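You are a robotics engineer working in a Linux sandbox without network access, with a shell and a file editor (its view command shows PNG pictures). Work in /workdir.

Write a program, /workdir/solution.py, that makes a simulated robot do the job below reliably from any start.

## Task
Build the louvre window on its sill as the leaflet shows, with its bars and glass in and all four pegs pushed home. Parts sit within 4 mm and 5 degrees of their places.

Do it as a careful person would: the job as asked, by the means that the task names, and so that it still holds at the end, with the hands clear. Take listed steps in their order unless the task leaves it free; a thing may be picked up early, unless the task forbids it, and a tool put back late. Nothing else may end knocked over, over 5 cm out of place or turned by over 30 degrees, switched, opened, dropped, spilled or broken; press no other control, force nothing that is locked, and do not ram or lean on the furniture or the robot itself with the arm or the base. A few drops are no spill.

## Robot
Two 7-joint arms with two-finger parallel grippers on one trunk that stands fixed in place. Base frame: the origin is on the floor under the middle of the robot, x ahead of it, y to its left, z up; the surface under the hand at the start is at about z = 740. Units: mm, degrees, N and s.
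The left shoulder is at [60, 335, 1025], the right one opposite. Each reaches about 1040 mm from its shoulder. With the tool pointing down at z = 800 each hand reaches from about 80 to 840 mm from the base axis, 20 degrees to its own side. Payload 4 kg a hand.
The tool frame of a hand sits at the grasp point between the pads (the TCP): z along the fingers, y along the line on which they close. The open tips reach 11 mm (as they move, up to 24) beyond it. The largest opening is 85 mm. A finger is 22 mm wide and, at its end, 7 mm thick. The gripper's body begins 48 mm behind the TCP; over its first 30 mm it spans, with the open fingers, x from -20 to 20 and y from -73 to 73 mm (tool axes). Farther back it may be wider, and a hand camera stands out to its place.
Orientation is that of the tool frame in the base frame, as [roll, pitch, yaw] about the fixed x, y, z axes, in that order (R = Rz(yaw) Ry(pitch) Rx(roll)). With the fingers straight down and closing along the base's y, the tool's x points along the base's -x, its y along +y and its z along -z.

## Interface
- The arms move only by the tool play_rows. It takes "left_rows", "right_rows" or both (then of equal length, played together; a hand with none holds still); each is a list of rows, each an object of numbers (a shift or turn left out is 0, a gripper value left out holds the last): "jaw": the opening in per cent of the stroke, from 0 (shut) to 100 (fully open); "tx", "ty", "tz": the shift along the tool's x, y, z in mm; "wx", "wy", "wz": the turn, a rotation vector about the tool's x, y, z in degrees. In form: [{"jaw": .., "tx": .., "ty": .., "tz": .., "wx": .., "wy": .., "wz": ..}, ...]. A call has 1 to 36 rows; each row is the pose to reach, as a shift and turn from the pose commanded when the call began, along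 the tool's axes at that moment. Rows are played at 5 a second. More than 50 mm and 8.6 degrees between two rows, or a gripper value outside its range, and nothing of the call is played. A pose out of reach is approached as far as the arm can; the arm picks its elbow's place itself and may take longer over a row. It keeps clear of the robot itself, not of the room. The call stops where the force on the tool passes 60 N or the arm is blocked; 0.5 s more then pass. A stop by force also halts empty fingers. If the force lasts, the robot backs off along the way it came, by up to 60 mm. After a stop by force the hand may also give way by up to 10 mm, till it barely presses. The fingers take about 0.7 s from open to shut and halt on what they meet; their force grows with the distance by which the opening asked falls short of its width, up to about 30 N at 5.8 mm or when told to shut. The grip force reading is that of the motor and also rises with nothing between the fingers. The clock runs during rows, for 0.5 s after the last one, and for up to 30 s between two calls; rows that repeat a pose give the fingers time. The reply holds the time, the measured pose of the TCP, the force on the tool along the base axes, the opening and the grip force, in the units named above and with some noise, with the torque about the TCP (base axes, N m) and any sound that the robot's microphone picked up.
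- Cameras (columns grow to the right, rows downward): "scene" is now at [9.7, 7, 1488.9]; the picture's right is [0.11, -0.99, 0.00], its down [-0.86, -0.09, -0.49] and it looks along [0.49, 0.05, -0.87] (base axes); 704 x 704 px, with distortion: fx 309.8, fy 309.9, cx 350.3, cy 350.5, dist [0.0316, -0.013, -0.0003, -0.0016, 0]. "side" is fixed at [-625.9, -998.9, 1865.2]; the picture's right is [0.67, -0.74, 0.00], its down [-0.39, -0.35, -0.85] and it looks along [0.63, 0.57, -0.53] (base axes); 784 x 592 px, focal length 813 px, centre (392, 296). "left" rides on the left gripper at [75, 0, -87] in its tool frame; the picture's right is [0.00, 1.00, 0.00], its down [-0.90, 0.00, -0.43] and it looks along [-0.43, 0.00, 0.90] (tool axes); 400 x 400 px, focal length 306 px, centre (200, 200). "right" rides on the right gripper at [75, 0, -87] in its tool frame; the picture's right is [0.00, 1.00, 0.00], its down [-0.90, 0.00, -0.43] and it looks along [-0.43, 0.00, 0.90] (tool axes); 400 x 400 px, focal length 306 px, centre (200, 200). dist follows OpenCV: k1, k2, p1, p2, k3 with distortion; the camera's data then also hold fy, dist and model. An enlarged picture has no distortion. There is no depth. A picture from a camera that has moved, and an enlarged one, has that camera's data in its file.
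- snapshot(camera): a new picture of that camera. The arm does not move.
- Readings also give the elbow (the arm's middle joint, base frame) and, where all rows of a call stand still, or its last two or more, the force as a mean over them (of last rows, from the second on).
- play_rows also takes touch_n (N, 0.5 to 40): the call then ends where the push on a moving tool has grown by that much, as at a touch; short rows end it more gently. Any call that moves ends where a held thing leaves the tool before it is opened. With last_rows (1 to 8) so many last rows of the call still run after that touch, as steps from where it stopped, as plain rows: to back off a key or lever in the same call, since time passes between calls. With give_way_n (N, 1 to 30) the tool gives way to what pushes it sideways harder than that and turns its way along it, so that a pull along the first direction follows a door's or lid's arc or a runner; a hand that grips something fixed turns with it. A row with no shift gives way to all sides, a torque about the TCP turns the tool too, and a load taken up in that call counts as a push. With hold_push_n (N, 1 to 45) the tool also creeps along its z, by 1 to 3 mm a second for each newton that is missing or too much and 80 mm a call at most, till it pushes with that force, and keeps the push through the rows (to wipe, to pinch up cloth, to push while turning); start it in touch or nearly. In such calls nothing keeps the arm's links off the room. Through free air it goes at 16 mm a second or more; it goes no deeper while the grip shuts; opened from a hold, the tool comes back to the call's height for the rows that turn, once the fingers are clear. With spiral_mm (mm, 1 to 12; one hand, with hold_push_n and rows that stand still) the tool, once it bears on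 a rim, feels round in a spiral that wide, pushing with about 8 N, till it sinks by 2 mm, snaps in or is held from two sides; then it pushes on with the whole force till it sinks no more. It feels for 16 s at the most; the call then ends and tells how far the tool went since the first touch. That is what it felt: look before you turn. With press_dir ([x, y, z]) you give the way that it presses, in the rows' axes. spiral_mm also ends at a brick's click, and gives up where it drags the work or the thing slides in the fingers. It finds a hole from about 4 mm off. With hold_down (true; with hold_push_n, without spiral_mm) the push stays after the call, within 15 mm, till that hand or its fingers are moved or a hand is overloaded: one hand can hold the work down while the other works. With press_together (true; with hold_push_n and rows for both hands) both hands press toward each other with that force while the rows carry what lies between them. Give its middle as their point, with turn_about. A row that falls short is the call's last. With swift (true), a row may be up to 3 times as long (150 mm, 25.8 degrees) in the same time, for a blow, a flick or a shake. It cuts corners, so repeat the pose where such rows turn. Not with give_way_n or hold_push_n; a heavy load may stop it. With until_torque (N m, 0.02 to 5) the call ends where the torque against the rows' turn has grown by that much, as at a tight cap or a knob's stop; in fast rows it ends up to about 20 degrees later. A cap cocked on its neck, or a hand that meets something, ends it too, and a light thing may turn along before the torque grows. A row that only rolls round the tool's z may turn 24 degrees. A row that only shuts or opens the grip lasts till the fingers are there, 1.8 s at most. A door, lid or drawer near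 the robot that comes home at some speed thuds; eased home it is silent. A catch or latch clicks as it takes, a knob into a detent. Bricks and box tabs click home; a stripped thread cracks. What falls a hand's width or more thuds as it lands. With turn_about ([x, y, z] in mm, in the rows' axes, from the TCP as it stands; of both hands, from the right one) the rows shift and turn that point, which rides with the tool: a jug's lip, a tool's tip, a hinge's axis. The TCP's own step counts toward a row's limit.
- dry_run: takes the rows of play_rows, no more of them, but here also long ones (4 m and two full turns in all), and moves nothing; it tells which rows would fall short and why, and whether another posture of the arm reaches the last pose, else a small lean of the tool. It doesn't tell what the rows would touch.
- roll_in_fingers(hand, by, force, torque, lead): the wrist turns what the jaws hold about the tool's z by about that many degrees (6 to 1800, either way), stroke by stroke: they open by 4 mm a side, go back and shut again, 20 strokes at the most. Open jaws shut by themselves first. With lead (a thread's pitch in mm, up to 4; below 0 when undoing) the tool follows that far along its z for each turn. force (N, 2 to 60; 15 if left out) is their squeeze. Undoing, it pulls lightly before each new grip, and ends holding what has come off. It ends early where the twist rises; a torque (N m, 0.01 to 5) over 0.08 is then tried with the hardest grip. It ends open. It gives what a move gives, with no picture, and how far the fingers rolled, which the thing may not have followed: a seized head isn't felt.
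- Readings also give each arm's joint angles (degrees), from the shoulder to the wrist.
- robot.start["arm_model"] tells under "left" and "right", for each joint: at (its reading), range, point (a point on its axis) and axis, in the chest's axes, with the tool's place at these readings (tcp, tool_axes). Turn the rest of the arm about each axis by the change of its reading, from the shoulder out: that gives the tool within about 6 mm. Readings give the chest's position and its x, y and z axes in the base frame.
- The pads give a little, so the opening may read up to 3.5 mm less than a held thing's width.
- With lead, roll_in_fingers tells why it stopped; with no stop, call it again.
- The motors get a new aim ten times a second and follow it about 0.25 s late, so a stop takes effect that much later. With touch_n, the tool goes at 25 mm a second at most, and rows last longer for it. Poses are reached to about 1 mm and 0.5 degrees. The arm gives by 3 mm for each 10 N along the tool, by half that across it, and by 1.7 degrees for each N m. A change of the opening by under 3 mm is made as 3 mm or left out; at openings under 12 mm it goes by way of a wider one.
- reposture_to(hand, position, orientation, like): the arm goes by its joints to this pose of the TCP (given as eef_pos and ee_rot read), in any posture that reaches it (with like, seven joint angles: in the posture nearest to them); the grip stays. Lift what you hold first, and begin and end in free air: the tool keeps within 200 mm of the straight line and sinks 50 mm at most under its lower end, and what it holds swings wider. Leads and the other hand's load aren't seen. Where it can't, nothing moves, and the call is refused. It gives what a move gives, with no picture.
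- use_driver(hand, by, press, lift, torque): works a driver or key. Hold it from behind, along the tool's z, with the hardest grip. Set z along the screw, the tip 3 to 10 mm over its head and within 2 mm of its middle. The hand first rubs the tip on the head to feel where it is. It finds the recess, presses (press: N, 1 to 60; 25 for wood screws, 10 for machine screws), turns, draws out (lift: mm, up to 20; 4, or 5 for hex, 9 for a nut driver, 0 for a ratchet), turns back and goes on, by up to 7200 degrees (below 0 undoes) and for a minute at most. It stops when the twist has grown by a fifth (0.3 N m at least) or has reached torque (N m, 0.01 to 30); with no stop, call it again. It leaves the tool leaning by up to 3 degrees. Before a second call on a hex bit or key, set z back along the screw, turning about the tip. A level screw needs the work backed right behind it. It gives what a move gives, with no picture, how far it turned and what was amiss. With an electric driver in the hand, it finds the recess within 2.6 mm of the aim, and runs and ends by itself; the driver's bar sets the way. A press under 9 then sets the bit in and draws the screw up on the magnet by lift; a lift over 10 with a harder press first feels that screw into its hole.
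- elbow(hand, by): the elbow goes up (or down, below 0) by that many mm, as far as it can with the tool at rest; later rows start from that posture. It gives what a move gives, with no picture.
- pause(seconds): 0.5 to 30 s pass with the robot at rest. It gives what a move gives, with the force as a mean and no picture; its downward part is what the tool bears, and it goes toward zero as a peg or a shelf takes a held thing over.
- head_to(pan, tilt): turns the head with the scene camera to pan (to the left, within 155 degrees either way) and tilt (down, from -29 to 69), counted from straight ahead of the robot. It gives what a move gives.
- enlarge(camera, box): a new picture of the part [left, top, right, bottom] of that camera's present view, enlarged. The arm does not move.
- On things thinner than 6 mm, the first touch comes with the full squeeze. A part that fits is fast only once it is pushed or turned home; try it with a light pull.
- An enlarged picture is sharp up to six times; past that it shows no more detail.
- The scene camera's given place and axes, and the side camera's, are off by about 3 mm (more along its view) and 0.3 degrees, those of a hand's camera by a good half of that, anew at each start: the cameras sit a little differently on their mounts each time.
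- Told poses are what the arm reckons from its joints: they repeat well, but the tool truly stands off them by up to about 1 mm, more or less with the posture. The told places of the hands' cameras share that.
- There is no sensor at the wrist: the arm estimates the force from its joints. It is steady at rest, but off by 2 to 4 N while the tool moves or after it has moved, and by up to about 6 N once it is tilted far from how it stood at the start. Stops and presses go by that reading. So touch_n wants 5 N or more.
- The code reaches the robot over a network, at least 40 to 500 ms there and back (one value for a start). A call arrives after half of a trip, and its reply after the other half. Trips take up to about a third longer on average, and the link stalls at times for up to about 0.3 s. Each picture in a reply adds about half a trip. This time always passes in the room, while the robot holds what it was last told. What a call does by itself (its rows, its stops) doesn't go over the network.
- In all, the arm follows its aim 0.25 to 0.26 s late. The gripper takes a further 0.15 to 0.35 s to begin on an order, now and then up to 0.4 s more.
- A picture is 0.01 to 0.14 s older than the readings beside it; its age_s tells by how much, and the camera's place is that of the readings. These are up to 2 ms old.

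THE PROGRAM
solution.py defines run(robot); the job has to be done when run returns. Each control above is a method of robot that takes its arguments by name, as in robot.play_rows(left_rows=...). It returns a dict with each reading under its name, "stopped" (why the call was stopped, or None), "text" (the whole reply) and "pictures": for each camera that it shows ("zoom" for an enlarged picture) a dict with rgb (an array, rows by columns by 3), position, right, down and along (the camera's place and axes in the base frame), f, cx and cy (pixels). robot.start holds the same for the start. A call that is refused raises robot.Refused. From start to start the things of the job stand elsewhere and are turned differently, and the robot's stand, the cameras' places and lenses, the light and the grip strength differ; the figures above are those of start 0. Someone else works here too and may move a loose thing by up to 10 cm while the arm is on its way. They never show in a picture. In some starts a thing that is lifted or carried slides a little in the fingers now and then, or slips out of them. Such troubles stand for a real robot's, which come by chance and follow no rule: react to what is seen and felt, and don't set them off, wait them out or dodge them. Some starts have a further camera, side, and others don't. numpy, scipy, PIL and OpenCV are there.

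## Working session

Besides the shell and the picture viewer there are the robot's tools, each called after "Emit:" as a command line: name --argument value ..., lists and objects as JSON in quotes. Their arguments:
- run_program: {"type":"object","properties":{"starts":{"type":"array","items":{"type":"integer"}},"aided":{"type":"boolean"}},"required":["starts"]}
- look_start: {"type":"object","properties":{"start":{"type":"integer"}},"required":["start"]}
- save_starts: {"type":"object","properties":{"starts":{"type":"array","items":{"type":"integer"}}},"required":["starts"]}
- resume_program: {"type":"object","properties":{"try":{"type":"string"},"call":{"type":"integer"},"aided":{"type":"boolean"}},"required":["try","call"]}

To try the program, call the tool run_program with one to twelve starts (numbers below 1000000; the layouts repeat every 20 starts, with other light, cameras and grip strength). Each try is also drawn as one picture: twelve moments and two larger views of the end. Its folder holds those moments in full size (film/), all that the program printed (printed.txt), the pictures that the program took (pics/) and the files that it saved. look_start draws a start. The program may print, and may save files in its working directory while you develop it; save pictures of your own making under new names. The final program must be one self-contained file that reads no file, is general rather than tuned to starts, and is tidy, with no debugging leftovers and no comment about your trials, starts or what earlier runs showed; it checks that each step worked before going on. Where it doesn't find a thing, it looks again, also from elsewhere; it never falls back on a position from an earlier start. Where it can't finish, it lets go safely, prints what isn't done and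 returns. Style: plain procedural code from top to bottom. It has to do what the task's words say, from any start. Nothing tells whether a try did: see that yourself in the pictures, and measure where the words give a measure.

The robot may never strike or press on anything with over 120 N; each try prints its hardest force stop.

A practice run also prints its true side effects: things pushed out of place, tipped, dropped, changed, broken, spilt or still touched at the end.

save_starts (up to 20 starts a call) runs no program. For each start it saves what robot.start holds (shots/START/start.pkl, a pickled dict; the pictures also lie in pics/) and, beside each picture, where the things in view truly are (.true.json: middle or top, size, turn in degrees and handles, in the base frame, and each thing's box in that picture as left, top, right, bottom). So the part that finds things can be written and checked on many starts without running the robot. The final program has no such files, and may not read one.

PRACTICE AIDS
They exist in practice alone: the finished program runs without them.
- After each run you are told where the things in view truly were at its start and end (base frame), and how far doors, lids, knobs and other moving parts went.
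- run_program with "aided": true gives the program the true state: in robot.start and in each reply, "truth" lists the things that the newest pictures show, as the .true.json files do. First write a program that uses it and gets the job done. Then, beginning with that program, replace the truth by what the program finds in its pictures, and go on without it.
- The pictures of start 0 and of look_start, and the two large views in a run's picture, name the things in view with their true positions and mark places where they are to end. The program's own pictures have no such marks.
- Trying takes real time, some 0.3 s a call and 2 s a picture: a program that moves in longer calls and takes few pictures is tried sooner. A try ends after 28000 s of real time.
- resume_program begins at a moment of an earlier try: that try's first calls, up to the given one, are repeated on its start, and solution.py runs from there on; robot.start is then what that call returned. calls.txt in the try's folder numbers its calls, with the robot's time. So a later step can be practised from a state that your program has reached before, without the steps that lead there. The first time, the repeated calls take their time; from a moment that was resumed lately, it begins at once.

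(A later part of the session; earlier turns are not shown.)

```bash
cd /workdir/dev; cat 10_head.py 20_vision.py
```

```text
"""Builds the louvre window: bars, jambs, sill pegs, glass blades, head rail, head pegs.

Every part has an outline model that is fitted to the edges in the pictures: where it
lies, again in the fingers just before it goes in, and once more where it ends.
Poses are 4 x 4 matrices in the base frame, in mm. The sill's frame has its origin in the
middle of its top, x away from the robot, y along the sill and z up.
"""
import itertools

import cv2
import numpy as np
from scipy.spatial.transform import Rotation

TABLE = 740.0
CLEAR = 1090.0                      # an empty hand at this height passes over everything
UP = np.array([0.0, 0.0, 1.0])
HANDS = ("left", "right")
SIDE = {"left": 1, "right": -1}
SHOULDER = {"left": np.array([60.0, 335.0, 1025.0]), "right": np.array([60.0, -335.0, 1025.0])}
PARKED = [-50.0, 21.0, -61.0, 66.0, 19.0, 103.0, 144.0]     # the joints of an arm with its elbow out
WRIST = 309.5                       # from the grasp point back to the wrist

FRAME_X = -33.0                     # the plane of the jambs and the head rail, on the sill
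JAMB_Y = 139.0
BAR_X, BAR_PITCH = -13.0, 44.0
BAR_LENGTH, BAR_DEPTH = 254.0, 30.0
BAR_TOP = np.array([0.0, 0.0, BAR_LENGTH, 1.0])
BAR_SWAY = 6.0                      # how far the top of a bar can lean, for the play in its hole
JAMB_HEIGHT, TENON = 210.0, 29.0
CLIP_LEAN, CLIP_PITCH, CLIP_DEPTH = 30.0, 66.0, 63.5
PEG_HEAD, PEG_SHAFT, PEG_ROOM = 16.0, 50.0, 105.0
ROLLS = (0, -10, 10, -19, 19, -27, 27)  # how far the hand may be rolled about a peg

# Slack: how far a thing may be off, along and about its own axes (mm, degrees).
ON_TABLE = (10, 10, 0, 0, 0, 5)
IN_FINGERS = (4, 1.5, 5, 0.7, 3, 0.7)
LENS = (1, 1, 1, 0.1, 0.1, 0.1)
# The ways in which each kind of part may stand in its seat: how far out to the front, and with what play.
IN_SEAT = {"bar": [(0, (0, 0, 0, 1.8, 1.8, 0))],
           "jamb": [(0, (1, 1, 1.5, 1, 1, 1)), (0, (1, 1, 14, 1, 1, 1))],
           "peg": [(0, (4, 1.5, 1, 0, 0, 4))] + [(out, (4, 2.5, 1, 0, 0, 10)) for out in range(42, 0, -7)],
           "glass blade": [(0, (4, 3, 0, 0, 2, 1))],
           "head rail": [(0, (5, 4, 2, 0.5, 1, 1)), (0, (5, 4, 16, 3.5, 2, 1))]}

GAMMA = 1.8
# Colours, as log(red / green) and log(blue / green) beyond those of the table.
TINT = {"wood": (0.7, -0.22), "beech": (0.35, -0.09), "glass": (0.1, 0.19), "pane": (0.0, 0.15), "iron": (0.26, 0.08)}

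job = {}                            # the robot, its last readings, its cameras and the parts


class Trouble(Exception):
    """A step that did not work, and may be tried again."""


class Lost(Exception):
    """A part that cannot be got back."""


# ---------------------------------------------------------------- geometry

def shift(x=0.0, y=0.0, z=0.0):
    pose = np.eye(4)
    pose[:3, 3] = x, y, z
    return pose


def turn(axis, degrees):
    pose = np.eye(4)
    pose[:3, :3] = Rotation.from_euler(axis, degrees, degrees=True).as_matrix()
    return pose


def from_twist(twist):
    """The pose for a shift (mm) and a rotation vector (degrees)."""
    pose = shift(*twist[:3])
    pose[:3, :3] = Rotation.from_rotvec(twist[3:], degrees=True).as_matrix()
    return pose


def between(start, end):
    """The shift and rotation vector that lead from start to end, in the axes of start."""
    step = inverse(start) @ end
    return np.r_[step[:3, 3], Rotation.from_matrix(step[:3, :3]).as_rotvec(degrees=True)]


def inverse(pose):
    return np.linalg.inv(pose)


def apply(pose, points):
    return np.asarray(points, float) @ pose[:3, :3].T + pose[:3, 3]


def norm(vector):
    return np.linalg.norm(vector, axis=-1)


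def yaw_of(pose):
    return np.degrees(np.arctan2(pose[1, 0], pose[0, 0]))


def level(pose):
    """The pose with its place and heading, stood upright."""
    return shift(*pose[:3, 3]) @ turn("z", yaw_of(pose))


def pointing(lean=0.0, spin=0.0):
    """A tool that points down, spun about its axis, its fingers leaning ahead."""
    return turn("y", -lean) @ turn("z", spin) @ turn("y", 180)


# ---------------------------------------------------------------- models of the parts
# A model has solid boxes that hide what lies behind them, sharp edges (points with
# their directions), round pieces whose outline depends on the view, and spots of colour.

def box(low, high, pose=np.eye(4)):
    low, high = np.array(low, float), np.array(high, float)
    return pose @ shift(*(low + high) / 2), np.abs(high - low) / 2


def box_corners(solid):
    return apply(solid[0], list(itertools.product((-1, 1), repeat=3)) * solid[1])


def line(a, b, step=3.0):
    a, b = np.array(a, float), np.array(b, float)
    count = max(1, int(norm(b - a) / step))
    points = a + np.outer((np.arange(count) + 0.5) / count, b - a)
    return np.hstack([points, np.tile((b - a) / norm(b - a), (count, 1))])


def box_edges(solid, step=3.0):
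    pose, half = solid
    edges = []
    for axis in range(3):
        for a, b in ((1, 1), (1, -1), (-1, 1), (-1, -1)):
            ends = np.roll([[-1, a, b], [1, a, b]], axis, axis=1) * half
            edges.append(line(*apply(pose, ends), step))
    return np.vstack(edges)


def rectangle(pose, half_x, half_y, step=2.0):
    corners = apply(pose, [(-half_x, -half_y, 0), (half_x, -half_y, 0), (half_x, half_y, 0), (-half_x, half_y, 0)])
    return np.vstack([line(corners[i - 1], corners[i], step) for i in range(4)])


def ring(pose, radius, count=20):
    angle = np.arange(count) * 2 * np.pi / count
    cos, sin, zero = np.cos(angle), np.sin(angle), np.zeros(count)
    return np.hstack([apply(pose, radius * np.c_[cos, sin, zero]), np.c_[-sin, cos, zero] @ pose[:3, :3].T])


def turned_piece(pose, profile):
    """Points on a round piece; profile lists (z, radius)."""
    return np.vstack([ring(pose @ shift(z=z), radius, 32)[:, :3] for z, radius in profile])


def model(solids, edges=(), rounds=(), spots=(), tint=None):
    return {"solids": solids, "edges": np.vstack([np.zeros((0, 6)), *edges]), "rounds": rounds,
            "spots": np.vstack([np.zeros((0, 6)), *spots])[:, :3], "tint": tint}


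def beam_model(depth, length, height, middle, mortise, bar_radius, peg_z):
    """The sill or the head rail; the origin is in the middle of its top."""
    solid = box((-depth / 2, -length / 2, -height), (depth / 2, length / 2, 0))
    edges = [box_edges(solid, 5.0)] + [ring(shift(-depth / 2, y, peg_z) @ turn("y", 90), 4.5, 32) for y in (-JAMB_Y, JAMB_Y)]
    for z in (0, -height):
        edges += [rectangle(shift(middle, y, z), mortise[0] / 2, mortise[1] / 2) for y in (-JAMB_Y, JAMB_Y)]
        edges += [ring(shift(middle + BAR_X - FRAME_X, k * BAR_PITCH, z), bar_radius, 14) for k in range(-2, 3)]
    spots = [rectangle(np.eye(4), depth / 2 - 5, length / 2 - 8, 25.0)]
    return model([solid], edges, spots=spots, tint="wood")


def clip_frame(index):
    """A clip's floor in the jamb's frame: z runs out of its mouth, x across it."""
    return shift(6.8, 0, 7.2 + CLIP_PITCH * index) @ turn("y", -CLIP_LEAN)


def jamb_model(side):
    """The left (side 1) or right (-1) jamb; the origin is in the middle of its lower shoulder."""
    top = JAMB_HEIGHT + TENON
    solids = [box((-29, -14, 0), (29, 14, JAMB_HEIGHT)),
              box((-9, -14, JAMB_HEIGHT), (9, 14, top - 4)), box((-9, -14, 4 - TENON), (9, 14, 0))]
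    solids += [box((-6.4, -14 * side, -3), (6.4, -27.4 * side, CLIP_DEPTH), clip_frame(k)) for k in range(3)]
    edges = [box_edges(solid, step) for solid, step in zip(solids, (4, 2, 2, 5, 5, 5))]
    edges += [rectangle(shift(z=z), 6, 11) for z in (top, -TENON)]
    edges += [ring(shift(-9, 0, z) @ turn("y", 90), 5.0) for z in (JAMB_HEIGHT + 15, -15)]
    spots = [line((-24, 8 * side, 10), (-24, 8 * side, JAMB_HEIGHT - 10), 15), line((0, 0, JAMB_HEIGHT), (0, 0, top - 4))]
    return model(solids, edges, spots=spots, tint="wood")


def bar_model():
    """The origin is at the foot."""
    profile = [(0, 2), (5, 5), (BAR_LENGTH - 5, 5), (BAR_LENGTH, 2)]
    return model([box((-3.5, -3.5, 3), (3.5, 3.5, BAR_LENGTH - 3))], rounds=[turned_piece(np.eye(4), profile)], tint="iron")


def peg_model():
    """The origin is under the head; x runs along the shaft."""
    head = turned_piece(turn("y", 90), [(-PEG_HEAD, 6.2), (0.5 - PEG_HEAD, 7.2), (1.5 - PEG_HEAD, 7.7), (-1, 7.7), (0, 7)])
    shaft = turned_piece(turn("y", 90), [(0, 4.1), (PEG_SHAFT - 6, 4.1), (PEG_SHAFT, 2.5)])
    solids = [box((-PEG_HEAD, -5.4, -5.4), (0, 5.4, 5.4)), box((0, -2.9, -2.9), (PEG_SHAFT - 4, 2.9, 2.9))]
    return model(solids, rounds=[head, shaft], spots=[line((-PEG_HEAD, 0, 0), (-4, 0, 0))], tint="beech")


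def blade_model():
    """The origin is in the middle of the lower edge; y runs along the blade."""
    solid = box((-2.5, -123, 0), (2.5, 123, 76))
    edges = [rectangle(shift(z=76), 2.5, 123, 4.0)]
    edges += [rectangle(shift(0, y, 38) @ turn("x", 90), 2.5, 38) for y in (-123, 123)]
    edges += [line((-2.5, y, 76), (2.5, y, 76), 0.6) for y in (-123, 123)]
    return model([solid], edges, spots=[line((0, -122, 76), (0, 122, 76), 6)], tint="glass")


def block_model(length, width, height):
    """A beech holder; the origin is in the middle of its top."""
    solid = box((-length / 2, -width / 2, -height), (length / 2, width / 2, 0))
    spots = [rectangle(np.eye(4), length / 2 - 6, width / 2 - 6, 15.0)]
    return model([solid], [box_edges(solid)], spots=spots, tint="beech")


def fingers_model():
    """The edges of the wide open finger tips that the hand's camera sees, in the tool's frame."""
    lines = [((x, y, -24), (x, y, 6)) for x, y in ((-11, 42.5), (11, 43.9), (11, 49))]
    lines += [((x, y, z), (x, y + 4, z)) for x, y, z in ((-11, 42.5, -26.5), (11, 45, -26.5), (11, 45, 7.3))]
    lines.append(((-7, 42.5, 11), (7, 42.5, 11)))
    return model([box((-20, -73, -78), (20, 73, -48))], [line(*np.multiply(ends, (1, side, 1)), 1.0) for ends in lines for side in (-1, 1)])


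# For each kind of part: the hand that fits it, that tool's pose in the part's frame, and the width gripped.
GRIPS = {"bar": ("right", shift(z=BAR_LENGTH - 12) @ pointing(22), 10),
         "jamb": ("left", shift(z=JAMB_HEIGHT + 7) @ pointing(18), 28),
         "peg": ("right", shift(-19, 0, 12) @ pointing(14), 15),
         "glass blade": ("left", shift(z=64) @ pointing(0, 90), 5),
         "head rail": ("left", shift(z=-6) @ turn("x", -12) @ pointing(0, 90), 58)}


def new_part(name, shape, pose, holder=None):
    """A thing of the job. One that has a holder goes where that goes, and is given in its frame."""
    part = {"name": name, "model": shape, "holder": holder, "pose": holder["pose"] @ pose if holder else pose,
            "home": False, "astray": False}
    job["parts"].append(part)
    return part


def contents(holder):
    return [part for part in job["parts"] if part["holder"] is holder]


def relocate(thing, pose, apart=()):
    """Notes a thing's new pose, and with it those of what it holds, but for the parts listed."""
    for part in contents(thing):
        if not any(part is other for other in apart):
            part["pose"] = pose @ inverse(thing["pose"]) @ part["pose"]
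    thing["pose"] = pose

# ---------------------------------------------------------------- pictures

def lens_pose(camera):
    """Where a camera is told to be now."""
    return job["scene"]["told"] if camera == "scene" else tool_pose(camera) @ job[camera]["on_tool"]


def told_pose(picture):
    pose = shift(*picture["position"])
    pose[:3, :3] = Rotation.from_matrix(np.c_[picture["right"], picture["down"], picture["along"]]).as_matrix()
    return pose


def develop(rgb):
    """Linear light, in which edges lie true, and log brightness, in which shadows matter little."""
    rgb = rgb.astype(np.float32)
    shade = np.log(cv2.GaussianBlur(rgb, (0, 0), 1.0) + 12)
    slopes = [cv2.Sobel(shade, cv2.CV_32F, *way) / 8 for way in ((1, 0), (0, 1))]
    return {"light": cv2.GaussianBlur((rgb + 12) ** GAMMA, (0, 0), 0.8), "size": len(rgb), "slopes": slopes,
            "tints": shade[..., ::2] - shade[..., 1:2],
            "grain": max(0.002, float(np.median(norm(slopes[0][::3, ::3]))))}


def set_up_cameras():
    for camera in ("scene",) + HANDS:
        picture = job["last"]["pictures"][camera]
        job[camera] = {"told": told_pose(picture), "f": picture["f"], "size": picture["rgb"].shape[0],
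                       "centre": np.array([picture["cx"], picture["cy"]]), "mount": np.eye(4)}
        if camera in HANDS:
            tool = tool_pose(camera)
            job[camera].update(pose=tool, model=model([]), trail=[], on_tool=inverse(tool) @ told_pose(picture))


def hand_solids(tool, opening):
    """Rough boxes round a hand: six for its fingers, then its body and its camera."""
    half, tip = opening / 2, finger_reach(opening)
    fingers = [box((-wide, side * half, tip - back), (wide, side * (half + thick), tip - front), tool)
               for wide, thick, front, back in ((11.5, 8, 0, 22), (14, 16, 22, 42), (18, 36, 42, 104)) for side in (-1, 1)]
    return fingers + [box((-46, -46, -350), (46, 46, -80), tool), box((-21, -45 - half, -80), (21, 45 + half, -47), tool),
                      box((20, -20, -140), (100, 20, -80), tool), box((0, -48, -185), (85, 48, -140), tool)]


def arm_solids(hand, own_camera):
    """Rough boxes round an arm, to know what it hides."""
    tool = tool_pose(hand)
    solids = hand_solids(tool, job["last"][hand + "_width"])[:6 if own_camera else None]
    if not own_camera:
        elbow = np.array(job["last"][hand + "_elbow"])
        for end in (SHOULDER[hand], apply(tool, (0, 0, -310))):
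            link = shift(*elbow)
            link[:3, :3] = Rotation.align_vectors([end - elbow], [(0, 0, 1)])[0].as_matrix()
            solids.append(box((-50, -50, -50), (50, 50, norm(end - elbow) + 50), link))
    return solids


def look(camera, points=None, margin=15.0):
    """A picture, enlarged round the given points as far as that shows more."""
    lens = job[camera]
    size, low = lens["size"], np.zeros(2)
    if points is not None:
        seen = apply(inverse(lens_pose(camera) @ lens["mount"]), np.atleast_2d(points))
        depth = np.maximum(seen[:, 2:], 20.0)
        pixels, pad = lens["centre"] + lens["f"] * seen[:, :2] / depth, margin * lens["f"] / depth
        first, last = np.clip((pixels - pad).min(0), 0, size), np.clip((pixels + pad).max(0), 0, size)
        size = np.clip((last - first).max(), size / 6, size)
        low = np.clip((first + last - size) / 2, 0, lens["size"] - size)
    picture = job["robot"].enlarge(camera=camera, box=[float(v) for v in (*low, *(low + size))])["pictures"]["zoom"]
    view = {"camera": camera, "told": told_pose(picture), "f": picture["f"], **develop(picture["rgb"]),
            "centre": np.array([picture["cx"], picture["cy"]]),
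            "arms": [solid for hand in HANDS for solid in arm_solids(hand, hand == camera)]}
    view["pose"] = view["told"] @ lens["mount"]
    if "table" not in lens:
        colours = view["tints"].reshape(-1, 2)
        lens["table"] = np.median(colours[colours[:, 0] < np.percentile(colours[:, 0], 8) + 0.1], axis=0)
    return view


def project(view, points):
    seen = apply(inverse(view["pose"]), points)
    return view["centre"] + view["f"] * seen[..., :2] / np.maximum(seen[..., 2:], 1.0)


def sample(image, pixels):
    pixels = (pixels - 0.5).astype(np.float32)
    return cv2.remap(image, pixels[..., 0], pixels[..., 1], cv2.INTER_LINEAR, borderMode=cv2.BORDER_REPLICATE)


def hidden(points, eye, solids):
    """Which points lie in or behind one of the boxes."""
    covered = np.zeros(len(points), bool)
    for pose, half in solids:
        start = (points - pose[:3, 3]) @ pose[:3, :3]
        ray = (eye - pose[:3, 3]) @ pose[:3, :3] - start + 1e-9
        near, far = (-half + 0.05 - start) / ray, (half - 0.05 - start) / ray
        enter, leave = np.minimum(near, far).max(1), np.maximum(near, far).min(1)
        covered |= (enter < leave) & (leave > 0) & (enter < 1)
    return covered


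def solids_of(part):
    return [(part["pose"] @ pose, half) for pose, half in part["model"]["solids"]]


def members(thing):
    """A hand or a rack that has no model of its own is known by what it holds."""
    return [thing] if thing["model"]["solids"] else contents(thing)


def corners(thing):
    return np.vstack([box_corners(solid) for part in members(thing) for solid in solids_of(part)])


def outline(view, thing, alone=False):
    """The edges that the view should show, in the thing's frame.

    For a thing taken alone, only itself and its contents count as hiding them.
    """
    others = [thing] + contents(thing) if alone else job["parts"]
    cover = [solid for part in others if part["model"]["tint"] != "glass" for solid in solids_of(part)]
    found = [np.zeros((0, 6))]
    for part in members(thing):
        edges = [part["model"]["edges"]]
        for cloud in part["model"]["rounds"]:
            pixels = project(view, apply(part["pose"], cloud)).astype(np.float32)
            hull = cloud[cv2.convexHull(pixels, returnPoints=False)[:, 0]]
            edges += [line(hull[i - 1], hull[i], 2.5) for i in range(len(hull))]
        edges = np.vstack(edges)
        if not alone:
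            pixels = project(view, apply(part["pose"], edges[:, :3]))
            edges = edges[((pixels > 4) & (pixels < view["size"] - 4)).all(1)]
        solids = cover + solids_of(part) + ([] if alone else view["arms"])
        edges = edges[~hidden(apply(part["pose"], edges[:, :3]), view["pose"][:3, 3], solids)]
        seat = inverse(thing["pose"]) @ part["pose"]
        found.append(np.c_[apply(seat, edges[:, :3]), edges[:, 3:] @ seat[:3, :3].T])
    return np.vstack(found)


def match_edges(view, part, reach, contrast=3):
    """Looks to both sides of the part's outline for the picture's edges, reach mm far.

    Gives the outline's points in the part's frame, the way in space that each is measured
    along, and how far that way the picture's edge lies (nan where there is none).
    """
    edges = outline(view, part)
    if len(edges) == 0:
        return np.zeros((0, 3)), np.zeros((0, 3)), np.zeros(0)
    points = apply(part["pose"], edges[:, :3])
    pixels = project(view, points)
    along = project(view, points + 0.1 * edges[:, 3:] @ part["pose"][:3, :3].T) - pixels
    along /= norm(along)[:, None] + 1e-9
    across = np.c_[-along[:, 1], along[:, 0]]
    seen = apply(inverse(view["pose"]), points)
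    scale = view["f"] / seen[:, 2]
    width = max(reach * np.median(scale), 2.0)
    steps = np.arange(-np.ceil(width) - 1, np.ceil(width) + 1.1, 0.5)
    grid = pixels[:, None] + steps[None, :, None] * across[:, None]
    profile = sum(sample(view["light"], grid + k * along[:, None]) for k in (-2, 0, 2))
    profile /= GAMMA * np.exp(np.log(profile).mean(1, keepdims=True))
    slope, steps = norm(profile[:, 2:] - profile[:, :-2]), steps[1:-1]
    before, peak, after = slope[:, :-2], slope[:, 1:-1], slope[:, 2:]
    merit = np.sqrt(peak) * ((peak >= before) & (peak > after) & (peak > contrast * view["grain"]))
    merit *= np.exp(-(steps[1:-1] / width) ** 2)
    best = np.arange(len(points)), merit.argmax(1)
    bend = np.minimum(before[best] - 2 * peak[best] + after[best], -1e-9)
    offset = steps[1:-1][best[1]] + 0.25 * (before[best] - after[best]) / bend
    way = np.c_[across, -(across * seen[:, :2]).sum(1) / seen[:, 2]] @ view["pose"][:3, :3].T
    return edges[:, :3], way, np.where(merit[best] > 0, offset / scale, np.nan)


def support(views, *parts):
    """The share of the parts' visible outline that has an edge in the pictures. That of glass is bright, and blurred by glare."""
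    tolerance, contrast = (1.5, 6) if members(parts[0])[0]["model"]["tint"] == "glass" else (0.8, 3)
    offsets = np.concatenate([match_edges(view, part, 1.25 * tolerance, contrast)[2] for view in views for part in parts])
    return np.sum(np.abs(offsets) < tolerance) / max(len(offsets), 20)


def fit(views, free, reach=3.0, mounts=None, expected=None):
    """Moves parts until their outlines lie on the pictures' edges.

    free lists (part, slack), the slack being how far it may be off its present (or expected)
    pose along and about its own axes. mounts gives a slack to cameras. Gives their fitted mounts.
    """
    mounts = mounts or {}
    seats = {view["camera"]: inverse(view["told"]) @ view["pose"] for view in views}
    nodes = [part for part, _ in free] + [{"pose": seats[camera]} for camera in mounts]
    slack = np.concatenate([np.array(s, float) for s in [s for _, s in free] + list(mounts.values())]) + 1e-4
    priors = (expected or [part["pose"] for part, _ in free]) + [job[camera]["mount"] for camera in mounts]
    column = {camera: 6 * (len(free) + i) for i, camera in enumerate(mounts)}
    for reach in np.geomspace(reach, 1.0, 6):
        rows, offsets = [], []
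        for view in views:
            for i, (part, _) in enumerate(free):
                points, way, offset = match_edges(view, part, reach)
                found = np.isfinite(offset)
                points, way = points[found], way[found]
                row = np.zeros((len(points), len(slack)))
                local = way @ part["pose"][:3, :3]
                row[:, 6 * i:6 * i + 6] = np.c_[local, np.radians(np.cross(points, local))]
                if view["camera"] in mounts:
                    seen, local = apply(inverse(view["pose"]) @ part["pose"], points), way @ view["pose"][:3, :3]
                    first = column[view["camera"]]
                    row[:, first:first + 6] = -np.c_[local, np.radians(np.cross(seen, local))]
                rows.append(row)
                offsets.append(offset[found])
        rows, offsets = np.vstack(rows), np.concatenate(offsets)
        drift = np.concatenate([between(prior, node["pose"]) for prior, node in zip(priors, nodes)])
        step = np.zeros(len(slack))
        for spread in reach * np.array([1, 0.5, 0.3, 0.25, 0.25]):
            weighted = rows.T / (1 + ((offsets - rows @ step) / spread) ** 2) ** 2
            step = np.linalg.solve(weighted @ rows + np.diag(slack ** -2), weighted @ offsets - drift / slack ** 2)
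        for node, twist in zip(nodes, step.reshape(-1, 6)):
            relocate(node, node["pose"] @ from_twist(twist), apart=nodes)
        for view in views:
            if view["camera"] in mounts:
                view["pose"] = view["told"] @ nodes[column[view["camera"]] // 6]["pose"]
    return {camera: nodes[first // 6]["pose"] for camera, first in column.items()}


def edge_distances(view):
    """For eight directions, each pixel's distance from the nearest edge of that direction."""
    if "distances" not in view:
        dx, dy = view["slopes"]
        strongest = np.argmax(dx ** 2 + dy ** 2, axis=2)[..., None]
        dx, dy = (np.take_along_axis(slope, strongest, 2)[..., 0] for slope in (dx, dy))
        counts = [np.clip(slope * 20 / view["grain"], -30000, 30000).astype(np.int16) for slope in (dx, dy)]
        edges = cv2.Canny(*counts, 50, 100, L2gradient=True) > 0
        direction = np.arctan2(dy, dx) * 8 / np.pi
        maps = [~(edges & (np.abs((direction - k) % 8 - 4) < 0.9)) for k in range(8)]
        view["distances"] = np.stack([cv2.distanceTransform(m.astype(np.uint8), cv2.DIST_L2, 3) for m in maps])
    return view["distances"]


def rate_poses(view, pose, edges, spots, twists, grain, weights=None):
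    """How well the edges and the spots of colour would match the view at each twist from the pose."""
    seen_from = inverse(view["pose"]) @ pose
    turns = (seen_from[:3, :3] @ Rotation.from_rotvec(twists[:, 3:], degrees=True).as_matrix()).astype(np.float32)
    origins = apply(seen_from, twists[:, :3]).astype(np.float32)[:, :, None]

    def place(points):
        seen = turns @ points.T.astype(np.float32) + origins
        scale = np.float32(view["f"]) / np.maximum(seen[:, 2], 1)
        u, v = seen[:, 0] * scale + np.float32(view["centre"][0]), seen[:, 1] * scale + np.float32(view["centre"][1])
        inside = (u > 0) & (v > 0) & (u < view["size"]) & (v < view["size"])
        return u, v, (v.astype(int) * inside, u.astype(int) * inside), inside, scale

    u, v, pixel, inside, scale = place(edges[:, :3])
    u2, v2 = place(edges[:, :3] + edges[:, 3:])[:2]
    direction = np.rint(np.arctan2(v2 - v, u2 - u) * (8 / np.pi)).astype(int) % 8
    distance = edge_distances(view)[(direction, *pixel)] / (grain * scale + 1)
    rating = np.average(np.maximum(1 - distance, 0) * inside, 1, weights)
    for tint, points in spots.items():
        _, _, pixel, inside, _ = place(points)
        rating *= 0.2 + 0.8 * (likeness(view, tint)[pixel] * inside).mean(1)
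    return rating


def likeness(view, tint):
    """How much each pixel has that colour, from 0 to 1."""
    if tint not in view:
        off = view["tints"] - job[view["camera"]]["table"] - TINT[tint]
        view[tint] = np.exp(-(norm(off) / (0.1 + 0.25 * norm(TINT[tint]))) ** 4)
        brightness = view["light"][..., 1] / np.median(view["light"][..., 1])
        view[tint] *= {"iron": brightness < 1, "beech": brightness > 0.35}.get(tint, True)
    return view[tint]


def coloured(view, part):
    """The share of the part's spots that have its colour in the view."""
    pixels = project(view, apply(part["pose"], part["model"]["spots"]))
    return sample(likeness(view, part["model"]["tint"]), pixels[None]).mean()


def search(views, thing, span):
    """Moves the thing to its best match within span, along and about its own axes."""
    random, span = np.random.default_rng(0), np.array(span, float)
    wide = span[:3].max() > 30
    shown = [(view, outline(view, thing, alone=wide)) for view in views]
    shown = [(view, random.permutation(edges)[:160], len(edges)) for view, edges in shown if len(edges) > 5]
    if not shown:
        return
    spots = {}
    if wide and members(thing)[0]["model"]["tint"]:
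        points = [apply(inverse(thing["pose"]) @ part["pose"], part["model"]["spots"]) for part in members(thing)]
        spots[members(thing)[0]["model"]["tint"]] = random.permutation(np.vstack(points))[:40]
    points = np.vstack([edges for _, edges, _ in shown])[:, :3]
    levers = np.r_[1, 1, 1, [np.radians(norm(np.delete(points, axis, 1)).max()) for axis in range(3)]]
    twists = random.uniform(-span, span, (40000 if wide else 3000, 6))
    twists[0] = 0
    for grain in (12, 6, 3, 1.5) if wide else (5, 2.5, 1.2):
        rating = sum(count * np.concatenate([rate_poses(view, thing["pose"], edges, spots, twists[i:i + 4000], grain)
                                             for i in range(0, len(twists), 4000)]) for view, edges, count in shown)
        best = twists[np.argsort(-rating)[:100]]
        jitter = random.normal(0, grain / 3, (3000, 6)) / levers
        twists = np.clip(np.vstack([best, np.repeat(best, 30, axis=0) + jitter]), -span, span)
    relocate(thing, thing["pose"] @ from_twist(best[0]))


def measure(views, thing, span, slack):
    """Finds a thing's pose within span of where it is expected. Gives the share of its outline that is seen there."""
    expected = thing["pose"]
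    search(views, thing, span)
    fit(views, [(thing, slack)], 2.0, expected=[expected])
    return support(views, thing)


def measure_about(views, part, pivot, span, slack):
    """Measures a part, with the span and the slack given along and about the axes of the pivot."""
    holder, part["holder"] = part["holder"], {"pose": pivot, "model": model([])}
    seen = measure(views, part["holder"], span, slack)
    part["holder"] = holder
    return seen


def align(view, anchor, span):
    """Roughly corrects a view's pose, so that it shows the anchor where that is known to be."""
    pose = anchor["pose"]
    if len(outline(view, anchor)) >= 15:
        search([view], anchor, span)
        view["pose"] = pose @ inverse(anchor["pose"]) @ view["pose"]
        relocate(anchor, pose)
```

```bash
cd /workdir/dev; cat 30_motion.py 40_find.py
```

```text
# ---------------------------------------------------------------- motion

def tool_pose(hand):
    pose = shift(*job["last"][hand + "_eef_pos"])
    pose[:3, :3] = Rotation.from_euler("xyz", job["last"][hand + "_ee_rot"], degrees=True).as_matrix()
    return pose


def finger_reach(opening):
    """How far the finger tips lie beyond the grasp point."""
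    return 24 - 57 * (1 - np.sqrt(1 - (opening / 114 - 0.1) ** 2))


def call(control, **arguments):
    """Works a control of the robot, and makes sure that the hands still hold their parts."""
    reply = getattr(job["robot"], control)(**arguments)
    job["last"] = {**job["last"], **reply}
    for hand in HANDS:
        relocate(job[hand], tool_pose(hand))
        for part in contents(job[hand]):
            if reply[hand + "_width"] < job[hand]["width"] - 3:
                part.update(holder=None, astray=True)
                set_jaws(hand, job[hand]["width"] + 12)
                raise Trouble("the %s slipped out of the fingers" % part["name"])
    return reply


def path(start, poses, stride):
    """Even steps along straight legs through the poses, with a rest at each corner."""
    steps = []
    for pose in poses:
        twist = between(start, pose)
        count = int(np.ceil(max(norm(twist[:3]) / stride, norm(twist[3:]) / 7.5)))
        steps += [start @ from_twist(twist * (i + 1) / count) for i in range(count)] + [pose]
        start = pose
    return steps


def as_row(start, end):
    return dict(zip(("tx", "ty", "tz", "wx", "wy", "wz"), map(float, between(start, end))))


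def play(hand, start, steps, opening=None, **options):
    """Plays the steps as rows. Tells whether they ran to their end."""
    while steps:
        batch, steps = steps[:36], steps[36:]
        rows = [as_row(start, step) for step in batch]
        if opening is not None:
            rows = [{**row, "jaw": float(min(opening / 0.85, 100))} for row in rows]
        reply = call("play_rows", **{hand + "_rows": rows}, **options)
        if reply["stopped"]:
            call("pause", seconds=0.5)
        if reply["stopped"] or "out of reach" in reply["text"]:
            return False
        start = batch[-1]
    return True


def follow(hand, steps, opening=None):
    """Plays the steps through free air, going on past one that lies a little out of reach. Tells whether it got there."""
    for _ in range(4):
        steps = path(tool_pose(hand), steps[:1], 45.0)[:-2] + steps
        done = play(hand, tool_pose(hand), steps, opening)
        misses = np.array([norm(between(step, tool_pose(hand))) for step in steps])
        job[hand]["trail"] += steps[:misses.argmin() + 1]
        if misses[-1] > 5: note("SHORT", hand, fmt(between(steps[-1], tool_pose(hand))), job["last"][hand + "_joint angles"], DBG["reply"]["text"].count("out of reach"))  #D
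        if done or misses.min() > 45 or "out of reach" not in job["last"]["text"]:
            return done
        steps = steps[misses.argmin() + 2:] or steps[-1:]
    return False


def move(hand, *poses, stride=40.0, opening=None):
    """Moves the tool through free air, by way of the poses."""
    if max(strain(hand, pose) for pose in poses) > 12: note("STRAIN", hand, fmt([strain(hand, pose) for pose in poses]))  #D
    follow(hand, path(tool_pose(hand), poses, stride), opening)
    if norm(between(poses[-1], tool_pose(hand))) > 15:
        raise Trouble("the %s arm did not get where it was sent" % hand)


def settle(hand, goal, point=(0, 0, 0)):
    """Moves the tool to the goal nearby, and a point that rides with it exactly so."""
    move(hand, goal, stride=10.0)
    for _ in range(2):
        miss = apply(goal, point) - apply(tool_pose(hand), point)
        if norm(miss) > 0.6:
            move(hand, shift(*miss) @ tool_pose(hand))


def feel(hand, goal, force, stride=2.0):
    """Moves the tool until it meets something. Tells whether it reached the goal first."""
    return play(hand, tool_pose(hand), path(tool_pose(hand), [goal], stride), touch_n=force)


def wiggle(hand, way, radius):
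    """Moves the tool in small circles while it presses lightly along the way."""
    start = tool_pose(hand)
    way = way @ start[:3, :3]
    axes = Rotation.align_vectors([way], [UP])[0].as_matrix()
    circles = [(min(i, 24 - i, 3) / 3 * radius, i * np.pi / 6) for i in range(1, 25)]
    steps = [start @ shift(*axes @ (r * np.cos(angle), r * np.sin(angle), 0)) for r, angle in circles]
    play(hand, start, steps, hold_push_n=6, press_dir=way.tolist())


def press(way, distance, force):
    """Presses the right hand along the way, with that force at most. Tells whether it stood firm about distance mm ahead.

    The left hand bears the push. The arms give under it, so after each step they are driven back
    toward their lines, and in the end they are eased off together. What sticks is rocked from side to side.
    """
    def readings(name):
        return np.array([job["last"][hand + name] for hand in HANDS])

    def drive(steps, shares, rocking=0.0):
        aims[:] += steps
        shifts = np.multiply.outer(shares, steps)
        shifts[:, 1] += rocking
        rows = {hand + "_rows": [as_row(tools[i], shift(*step) @ tools[i]) for step in shifts[:, i]] for i, hand in enumerate(HANDS)}
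        return not call("play_rows", **rows)["stopped"]

    tools, origins, unloaded = [tool_pose(hand) for hand in HANDS], readings("_eef_pos"), readings("_force")
    phase = np.arange(1, 13) * np.pi / 6
    figure = 5 * np.outer(np.sin(phase), np.cross(UP, way)) + 3 * np.outer(np.sin(2 * phase), UP)
    aims, before = np.zeros((2, 3)), 0.0
    for _ in range(50):
        gone, load = readings("_eef_pos") - origins, readings("_force") - unloaded
        depth = (gone[1] - gone[0]) @ way
        note("press", fmt(gone), fmt(aims - gone), fmt(load), job["last"]["left_ee_rot"], job["last"]["right_ee_rot"])  #D
        if norm(load).max() > force * (1 if depth < distance else 0.75) or norm(aims - gone).max() > 36 or depth > distance + 8:
            break
        across = 0.15 * load - 0.5 * gone
        along = [-1.5 * gone[0] @ way, 2.2 + np.clip(depth - before, 0, 2)]
        stuck = depth < min(before + 0.7, distance - 1.5) and norm(load[1]) > 20
        before = depth
        if not drive(across + np.outer(along - across @ way, way), *((np.ones(12), figure) if stuck else ([0.7, 1],))):
            return False
    drive(readings("_eef_pos") - origins - aims, np.r_[1:9, 8] / 8)
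    note("eased", "%.1f of %.1f" % (depth, distance), fmt(readings("_eef_pos") - origins), fmt(readings("_force") - unloaded), job["last"]["right_joint angles"])  #D
    return -3 < depth - distance < 7


def set_jaws(hand, opening):
    """Opens or shuts the fingers to that many mm, and gives their opening."""
    call("play_rows", **{hand + "_rows": [{"jaw": float(min(opening / 0.85, 100))}] * 2})
    return job["last"][hand + "_width"]


def raised(pose, by):
    return shift(z=by) @ pose


def backed(tool, by):
    """The tool's pose, drawn back upward in the plane between its fingers."""
    way = UP - tool[:3, 1] * tool[2, 1]
    return shift(*way * by / norm(way)) @ tool


def strain(hand, pose):
    """How far the arm would be stretched or folded beyond its easy reach."""
    reach = norm(apply(pose, (0, 0, -WRIST)) - SHOULDER[hand])
    return max(255 - reach, reach - 680, 0)


def laden(hand):
    return any(part["name"] != "peg" for part in contents(job[hand]))


def free_hands(y):
    """The hands that hold nothing, the one on that side of the table first."""
    return [hand for hand in (HANDS if y > 0 else HANDS[::-1]) if not contents(job[hand])]


def aloft(hand, pose, height):
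    """The tool's pose, raised to that height. Unless it bears a large part, it is tipped as its reach requires."""
    pose = raised(pose, max(height - pose[2, 3], 0))
    if laden(hand):
        return pose
    tipped = [pose @ turn("y", angle) for angle in (0, 15, -15, 30, -30)]
    tipped += [shift(*pose[:3, 3]) @ turn("y", -angle) @ shift(*-pose[:3, 3]) @ pose for angle in (10, 20, 30)]
    tipped += [pose @ turn("y", angle) for angle in (45, -45)]
    return min(tipped, key=lambda tool: strain(hand, tool) + 999 * (tool[2, 2] > -0.45))


def wrist_turn(hand, tools, near=20.0):
    """About how far the last joint is turned at each pose of the tool, and the tool's spin that goes with that."""
    x, y, _ = (tools[..., :3, 3] - SHOULDER[hand]).T
    heading = np.degrees(np.arctan2(y, x))
    spin = np.degrees(np.arctan2(-tools[..., 1, 0] - tools[..., 0, 1], tools[..., 1, 1] - tools[..., 0, 0]))
    joint = (PARKED[6] - SIDE[hand] * (spin - heading) - near + 180) % 360 - 180 + near
    return joint, heading + SIDE[hand] * (PARKED[6] - joint)


def turning(hand, start, end):
    """Poses from start to end, which turn the hand the way round that its last joint can go."""
    spins = wrist_turn(hand, start, 10 + job["last"][hand + "_joint angles"][6] / 3.5)[1], wrist_turn(hand, end)[1]
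    ends = [np.r_[between(np.eye(4), pose @ inverse(pointing(0, spin))), spin] for pose, spin in zip((start, end), spins)]
    return [from_twist(step[:6]) @ pointing(0, step[6]) for step in np.linspace(*ends, 2 + int(np.ptp(spins) / 120))]


def route(hand, goal, height=CLEAR):
    """The poses that lead up and over everything on the table, to above the goal."""
    return turning(hand, aloft(hand, tool_pose(hand), height), aloft(hand, goal, height))


def travel(hand, goal, opening=None, height=CLEAR):
    twist = between(tool_pose(hand), goal)
    near = norm(tool_pose(hand)[:2, 3] - goal[:2, 3]) < 15 and norm(twist[3:]) < 10
    move(hand, *([] if near else route(hand, goal, height)), goal, opening=opening)


def can_follow(hand, poses):
    rows = [as_row(tool_pose(hand), pose) for pose in poses]
    text = job["robot"].dry_run(**{hand + "_rows": rows})["text"]
    if "short" in text: note("DRY", hand, len(rows), text[:300].replace("\n", " "))  #D
    return "short" not in text


def descend(hand, goal):
    """Comes down the last of the way to the goal, feeling for what may be in between."""
    if not feel(hand, goal, 10, stride=5.0):
        raise Trouble("something is in the way of the %s hand" % hand)


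def parking(hand):
    return shift(450, 410 * SIDE[hand], 1180) @ pointing(0, 30 * SIDE[hand])


def park():
    """Puts the hands that bear no large part out of the way, their elbows out of the head's view."""
    for hand, side in SIDE.items():
        if laden(hand):
            continue
        goal = parking(hand)
        try:
            if norm(between(tool_pose(hand), goal)) > 10:
                travel(hand, goal)
        except Trouble:
            if tool_pose(hand)[2, 3] < CLEAR + 40:
                raise
        if np.abs(np.subtract(job["last"][hand + "_joint angles"], PARKED)).max() > 35:
            note("reposture", hand, job["last"][hand + "_joint angles"], job["last"][hand + "_elbow"])  #D
            try:
                call("reposture_to", hand=hand, position=goal[:3, 3].tolist(), orientation=[180.0, 0.0, side * -150.0], like=PARKED)
            except job["robot"].Refused as refusal:
                print("The %s arm keeps its posture: %s" % (hand, refusal))
            note("    ->", job["last"][hand + "_joint angles"], job["last"][hand + "_elbow"], pp(tool_pose(hand)))  #D

# ---------------------------------------------------------------- finding things

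def spot(views, thing, span=(8, 8, 0, 0, 0, 3)):
    """Fits a thing that stands on the table to the views. Tells whether it is there; if not, it keeps its pose."""
    before = thing["pose"]
    there = measure(views, thing, span, ON_TABLE) > 0.55
    note("spot", thing["name"], [v["id"] for v in views], pp(thing["pose"]), fmt(between(before, thing["pose"])), "%.2f" % support(views, thing))  #D
    if not there:
        draw(views, [thing])  #D
        relocate(thing, before)
    return there


def find(thing):
    """Searches the table round a thing with the head's camera and, failing that, with a free hand's."""
    span = (200, 170, 0, 0, 0, 45)
    park()
    region = [corners(thing) + (x, y, 0) for x in (-span[0], span[0]) for y in (-span[1], span[1])]
    if spot([look("scene", np.vstack(region))], thing, span):
        spot([look("scene", corners(thing), 30)], thing)
        return
    x, y = thing["pose"][:2, 3]
    hand = "left" if y > 0 else "right"
    for ahead in () if laden(hand) else (0, -100, 100):
        travel(hand, shift(x + ahead - 100, y, 1170) @ pointing(0, 15 * SIDE[hand]))
        if spot([look(hand)], thing, span):
            return
    raise Trouble("cannot find the " + thing["name"])


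def survey():
    """Finds the sill, the rail and the holders of the other parts, each on its side of the table."""
    sill = new_part("sill", beam_model(124, 370, 40, FRAME_X, (18.8, 28.8), 5.25, -15), shift(550, 30, TABLE + 40))
    rail = new_part("head rail", beam_model(58, 350, 32, 0, (19.6, 29.6), 6.4, -16), shift(450, 30, TABLE + 32))
    rack = new_part("bar rack", block_model(220, 80, 40), shift(520, -220, TABLE + 40))
    block = new_part("peg block", block_model(55, 128, 37), shift(520, -340, TABLE + 37))
    stand = new_part("jamb stand", block_model(220, 80, 40), shift(520, 300, TABLE + 40))
    crate = new_part("rack of glass", model([]), shift(550, 450, TABLE + 10))
    job.update(sill=sill, rail=rail, rack=rack, block=block, stand=stand)
    job["bars"] = [new_part("bar", bar_model(), shift(42 * k, 0, -32), rack) for k in range(-2, 3)]
    job["jambs"] = [new_part("jamb", jamb_model(side), shift(-60 * side), stand) for side in (1, -1)]
    job["blades"] = [new_part("glass blade", blade_model(), shift(0, y) @ turn("z", 90), crate) for y in (-36, 0, 36)]
    job["pegs"] = [new_part("peg", peg_model(), shift(-27.5, y, -14), block) for y in (-48, -16, 16, 48)]
    things = [sill, rail, rack, block, stand]
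    for thing in things:
        find(thing)
    calibrate(things)
    find(crate)


def calibrate(things):
    """Fits the cameras' mounts, so that all their views agree on the things on the table."""
    sill, rail = things[:2]
    for _ in range(3):
        close = []
        middle = (sill["pose"][:3, 3] + rail["pose"][:3, 3]) / 2
        for hand, side in (("right", -1), ("left", 1)):
            close.append(look(hand))
            for yaw, back, aside, lean in ((-15, 30, 80, 0), (15, 120, 0, 15), (75, 40, 30, 0)):
                move(hand, shift(middle[0] - back, middle[1] + side * aside, CLEAR) @ turn("z", side * yaw) @ pointing(lean))
                close.append(look(hand))
            park()
        far = [look("scene", np.vstack([corners(thing) for thing in group]), 30) for group in (things[:2], things[2:4], things[4:])]
        if fit_mounts(close, far, things):
            return
        for camera in ("scene",) + HANDS:
            job[camera]["mount"] = np.eye(4)
        for thing in things:
            find(thing)
    raise Trouble("the cameras do not agree on where the things are")


def fit_to_fingers(views):
    """Shifts a hand's camera on its mount until it shows the open fingers where they are."""
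    hand, found = views[0]["camera"], []
    fingers, told = {"model": fingers_model(), "pose": np.eye(4)}, job[hand]["on_tool"]
    for x, z in itertools.product((0, -2.5, 2.5), repeat=2):
        own = [{**view, "told": told, "pose": told @ job[hand]["mount"] @ shift(x, 0, z), "arms": []} for view in views]
        mount = fit(own, [(fingers, np.zeros(6))], 2.5, {hand: (3, 3, 3, 0, 0, 0)})[hand]
        found.append((support(own, fingers), mount))
        if found[-1][0] > 0.96:
            break
    job[hand]["mount"] = max(found, key=lambda result: result[0])[1]
    for view in views:
        view["pose"] = view["told"] @ job[hand]["mount"]


def fit_mounts(close, far, things):
    """Places the things by the hands' views, and the head's camera by the things. Tells whether the views then agree."""
    free = [(thing, ON_TABLE) for thing in things]
    for thing in things:
        search(close, thing, (25, 25, 0, 0, 0, 2))
    for reach in (5.0, 3.0, 2.0):
        for views in (close[:4], close[4:]):
            fit_to_fingers(views)
        for hand, mount in fit(close, free, reach, {hand: (0, 0, 0, 0.3, 0.3, 0.3) for hand in HANDS}).items():
            job[hand]["mount"] = mount
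    align(far[0], things[0], (25, 25, 0, 0, 0, 2))
    for view in far:
        view["pose"] = far[0]["pose"]
    for reach in (5.0, 2.0):
        mounts = fit(close + far, free, reach, {"scene": (3, 3, 6, 0.3, 0.3, 0.3)})
    agreement = [support(views, thing) for views in (close[:4], close[4:], far) for thing in things[:2]]
    job["scene"]["mount"] = mounts["scene"]
    for camera in ("scene",) + HANDS: note("mount", camera, pp(job[camera]["mount"]))  #D
    for thing in things: note(thing["name"], pp(thing["pose"]), fmt([support([v], thing) for v in close + far], 2))  #D
    note("agreement", fmt(agreement, 2))  #D
    return min(agreement) > 0.6


def window_corners():
    """The corners of the room that the window and its pegs take up."""
    return apply(job["sill"]["pose"], [(x, y, z) for x, z in ((62, 0), (-122, -40), (FRAME_X, 245)) for y in (-185, 185)])


def view_window():
    """A picture of the window with the arms out of the way; the sill and a head rail on it are fitted to it."""
    sill, rail = job["sill"], job["rail"]
    for _ in range(2):
        park()
        views = [look("scene", window_corners(), 20)]
        if spot(views, sill):
            if rail["home"]:
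                measure(views, rail, (4, 4, 2, 1, 1, 1), (2, 2, 0.3, 0.3, 0.3, 0.5))
            return views
        find(sill)
    raise Trouble("cannot see the sill")


def seat_of(part):
    """Where a part belongs, on the sill or the head rail as that stands now."""
    return part["beam"]["pose"] @ part["seat"]


def inspect(views, part):
    """Looks for a part in its seat, where it then counts as held by the sill. Tells whether it is home."""
    before, found = part["pose"], []
    for out, play in IN_SEAT[part["name"]]:
        part["pose"] = seat_of(part) @ shift(-out)
        found.append((measure_about(views, part, seat_of(part), play, np.array(play) / 2 + 0.3), part["pose"]))
        if found[-1][0] > 0.95:
            break
    seen, part["pose"] = max(found, key=lambda result: result[0])
    off = between(seat_of(part), part["pose"])
    note("inspect", part["name"], views[0]["id"], fmt(off), fmt([f[0] for f in found], 2), part["name"] == "bar" or "%.2f" % coloured(views[0], part)); draw(views, [job["sill"], part])  #D
    faint = part["name"] in ("peg", "glass blade")
    if seen > (0.8 if part["name"] == "peg" else 0.6) and (not faint or coloured(views[0], part) > 0.55):
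        part.update(holder=job["sill"], astray=False, home=max(abs(off[0]), abs(off[1]) - 1, off[2]) < 2.5 and not part.get("loose"))
    else:
        part.update(holder=None, astray=True, home=False, pose=before)
    return part["home"]


def find_rail():
    """Finds the head rail where it lies flat, on the table or on the stand of the jambs."""
    rail = job["rail"]
    pose, rail["astray"] = level(rail["pose"]), True
    for top in sorted((TABLE + 32, TABLE + 72), key=lambda z: abs(z - pose[2, 3])):
        rail["pose"] = raised(pose, top - pose[2, 3])
        if attempt(find, rail):
            rail["astray"] = False
            return
    raise Trouble("the head rail does not lie flat where it was left")
```

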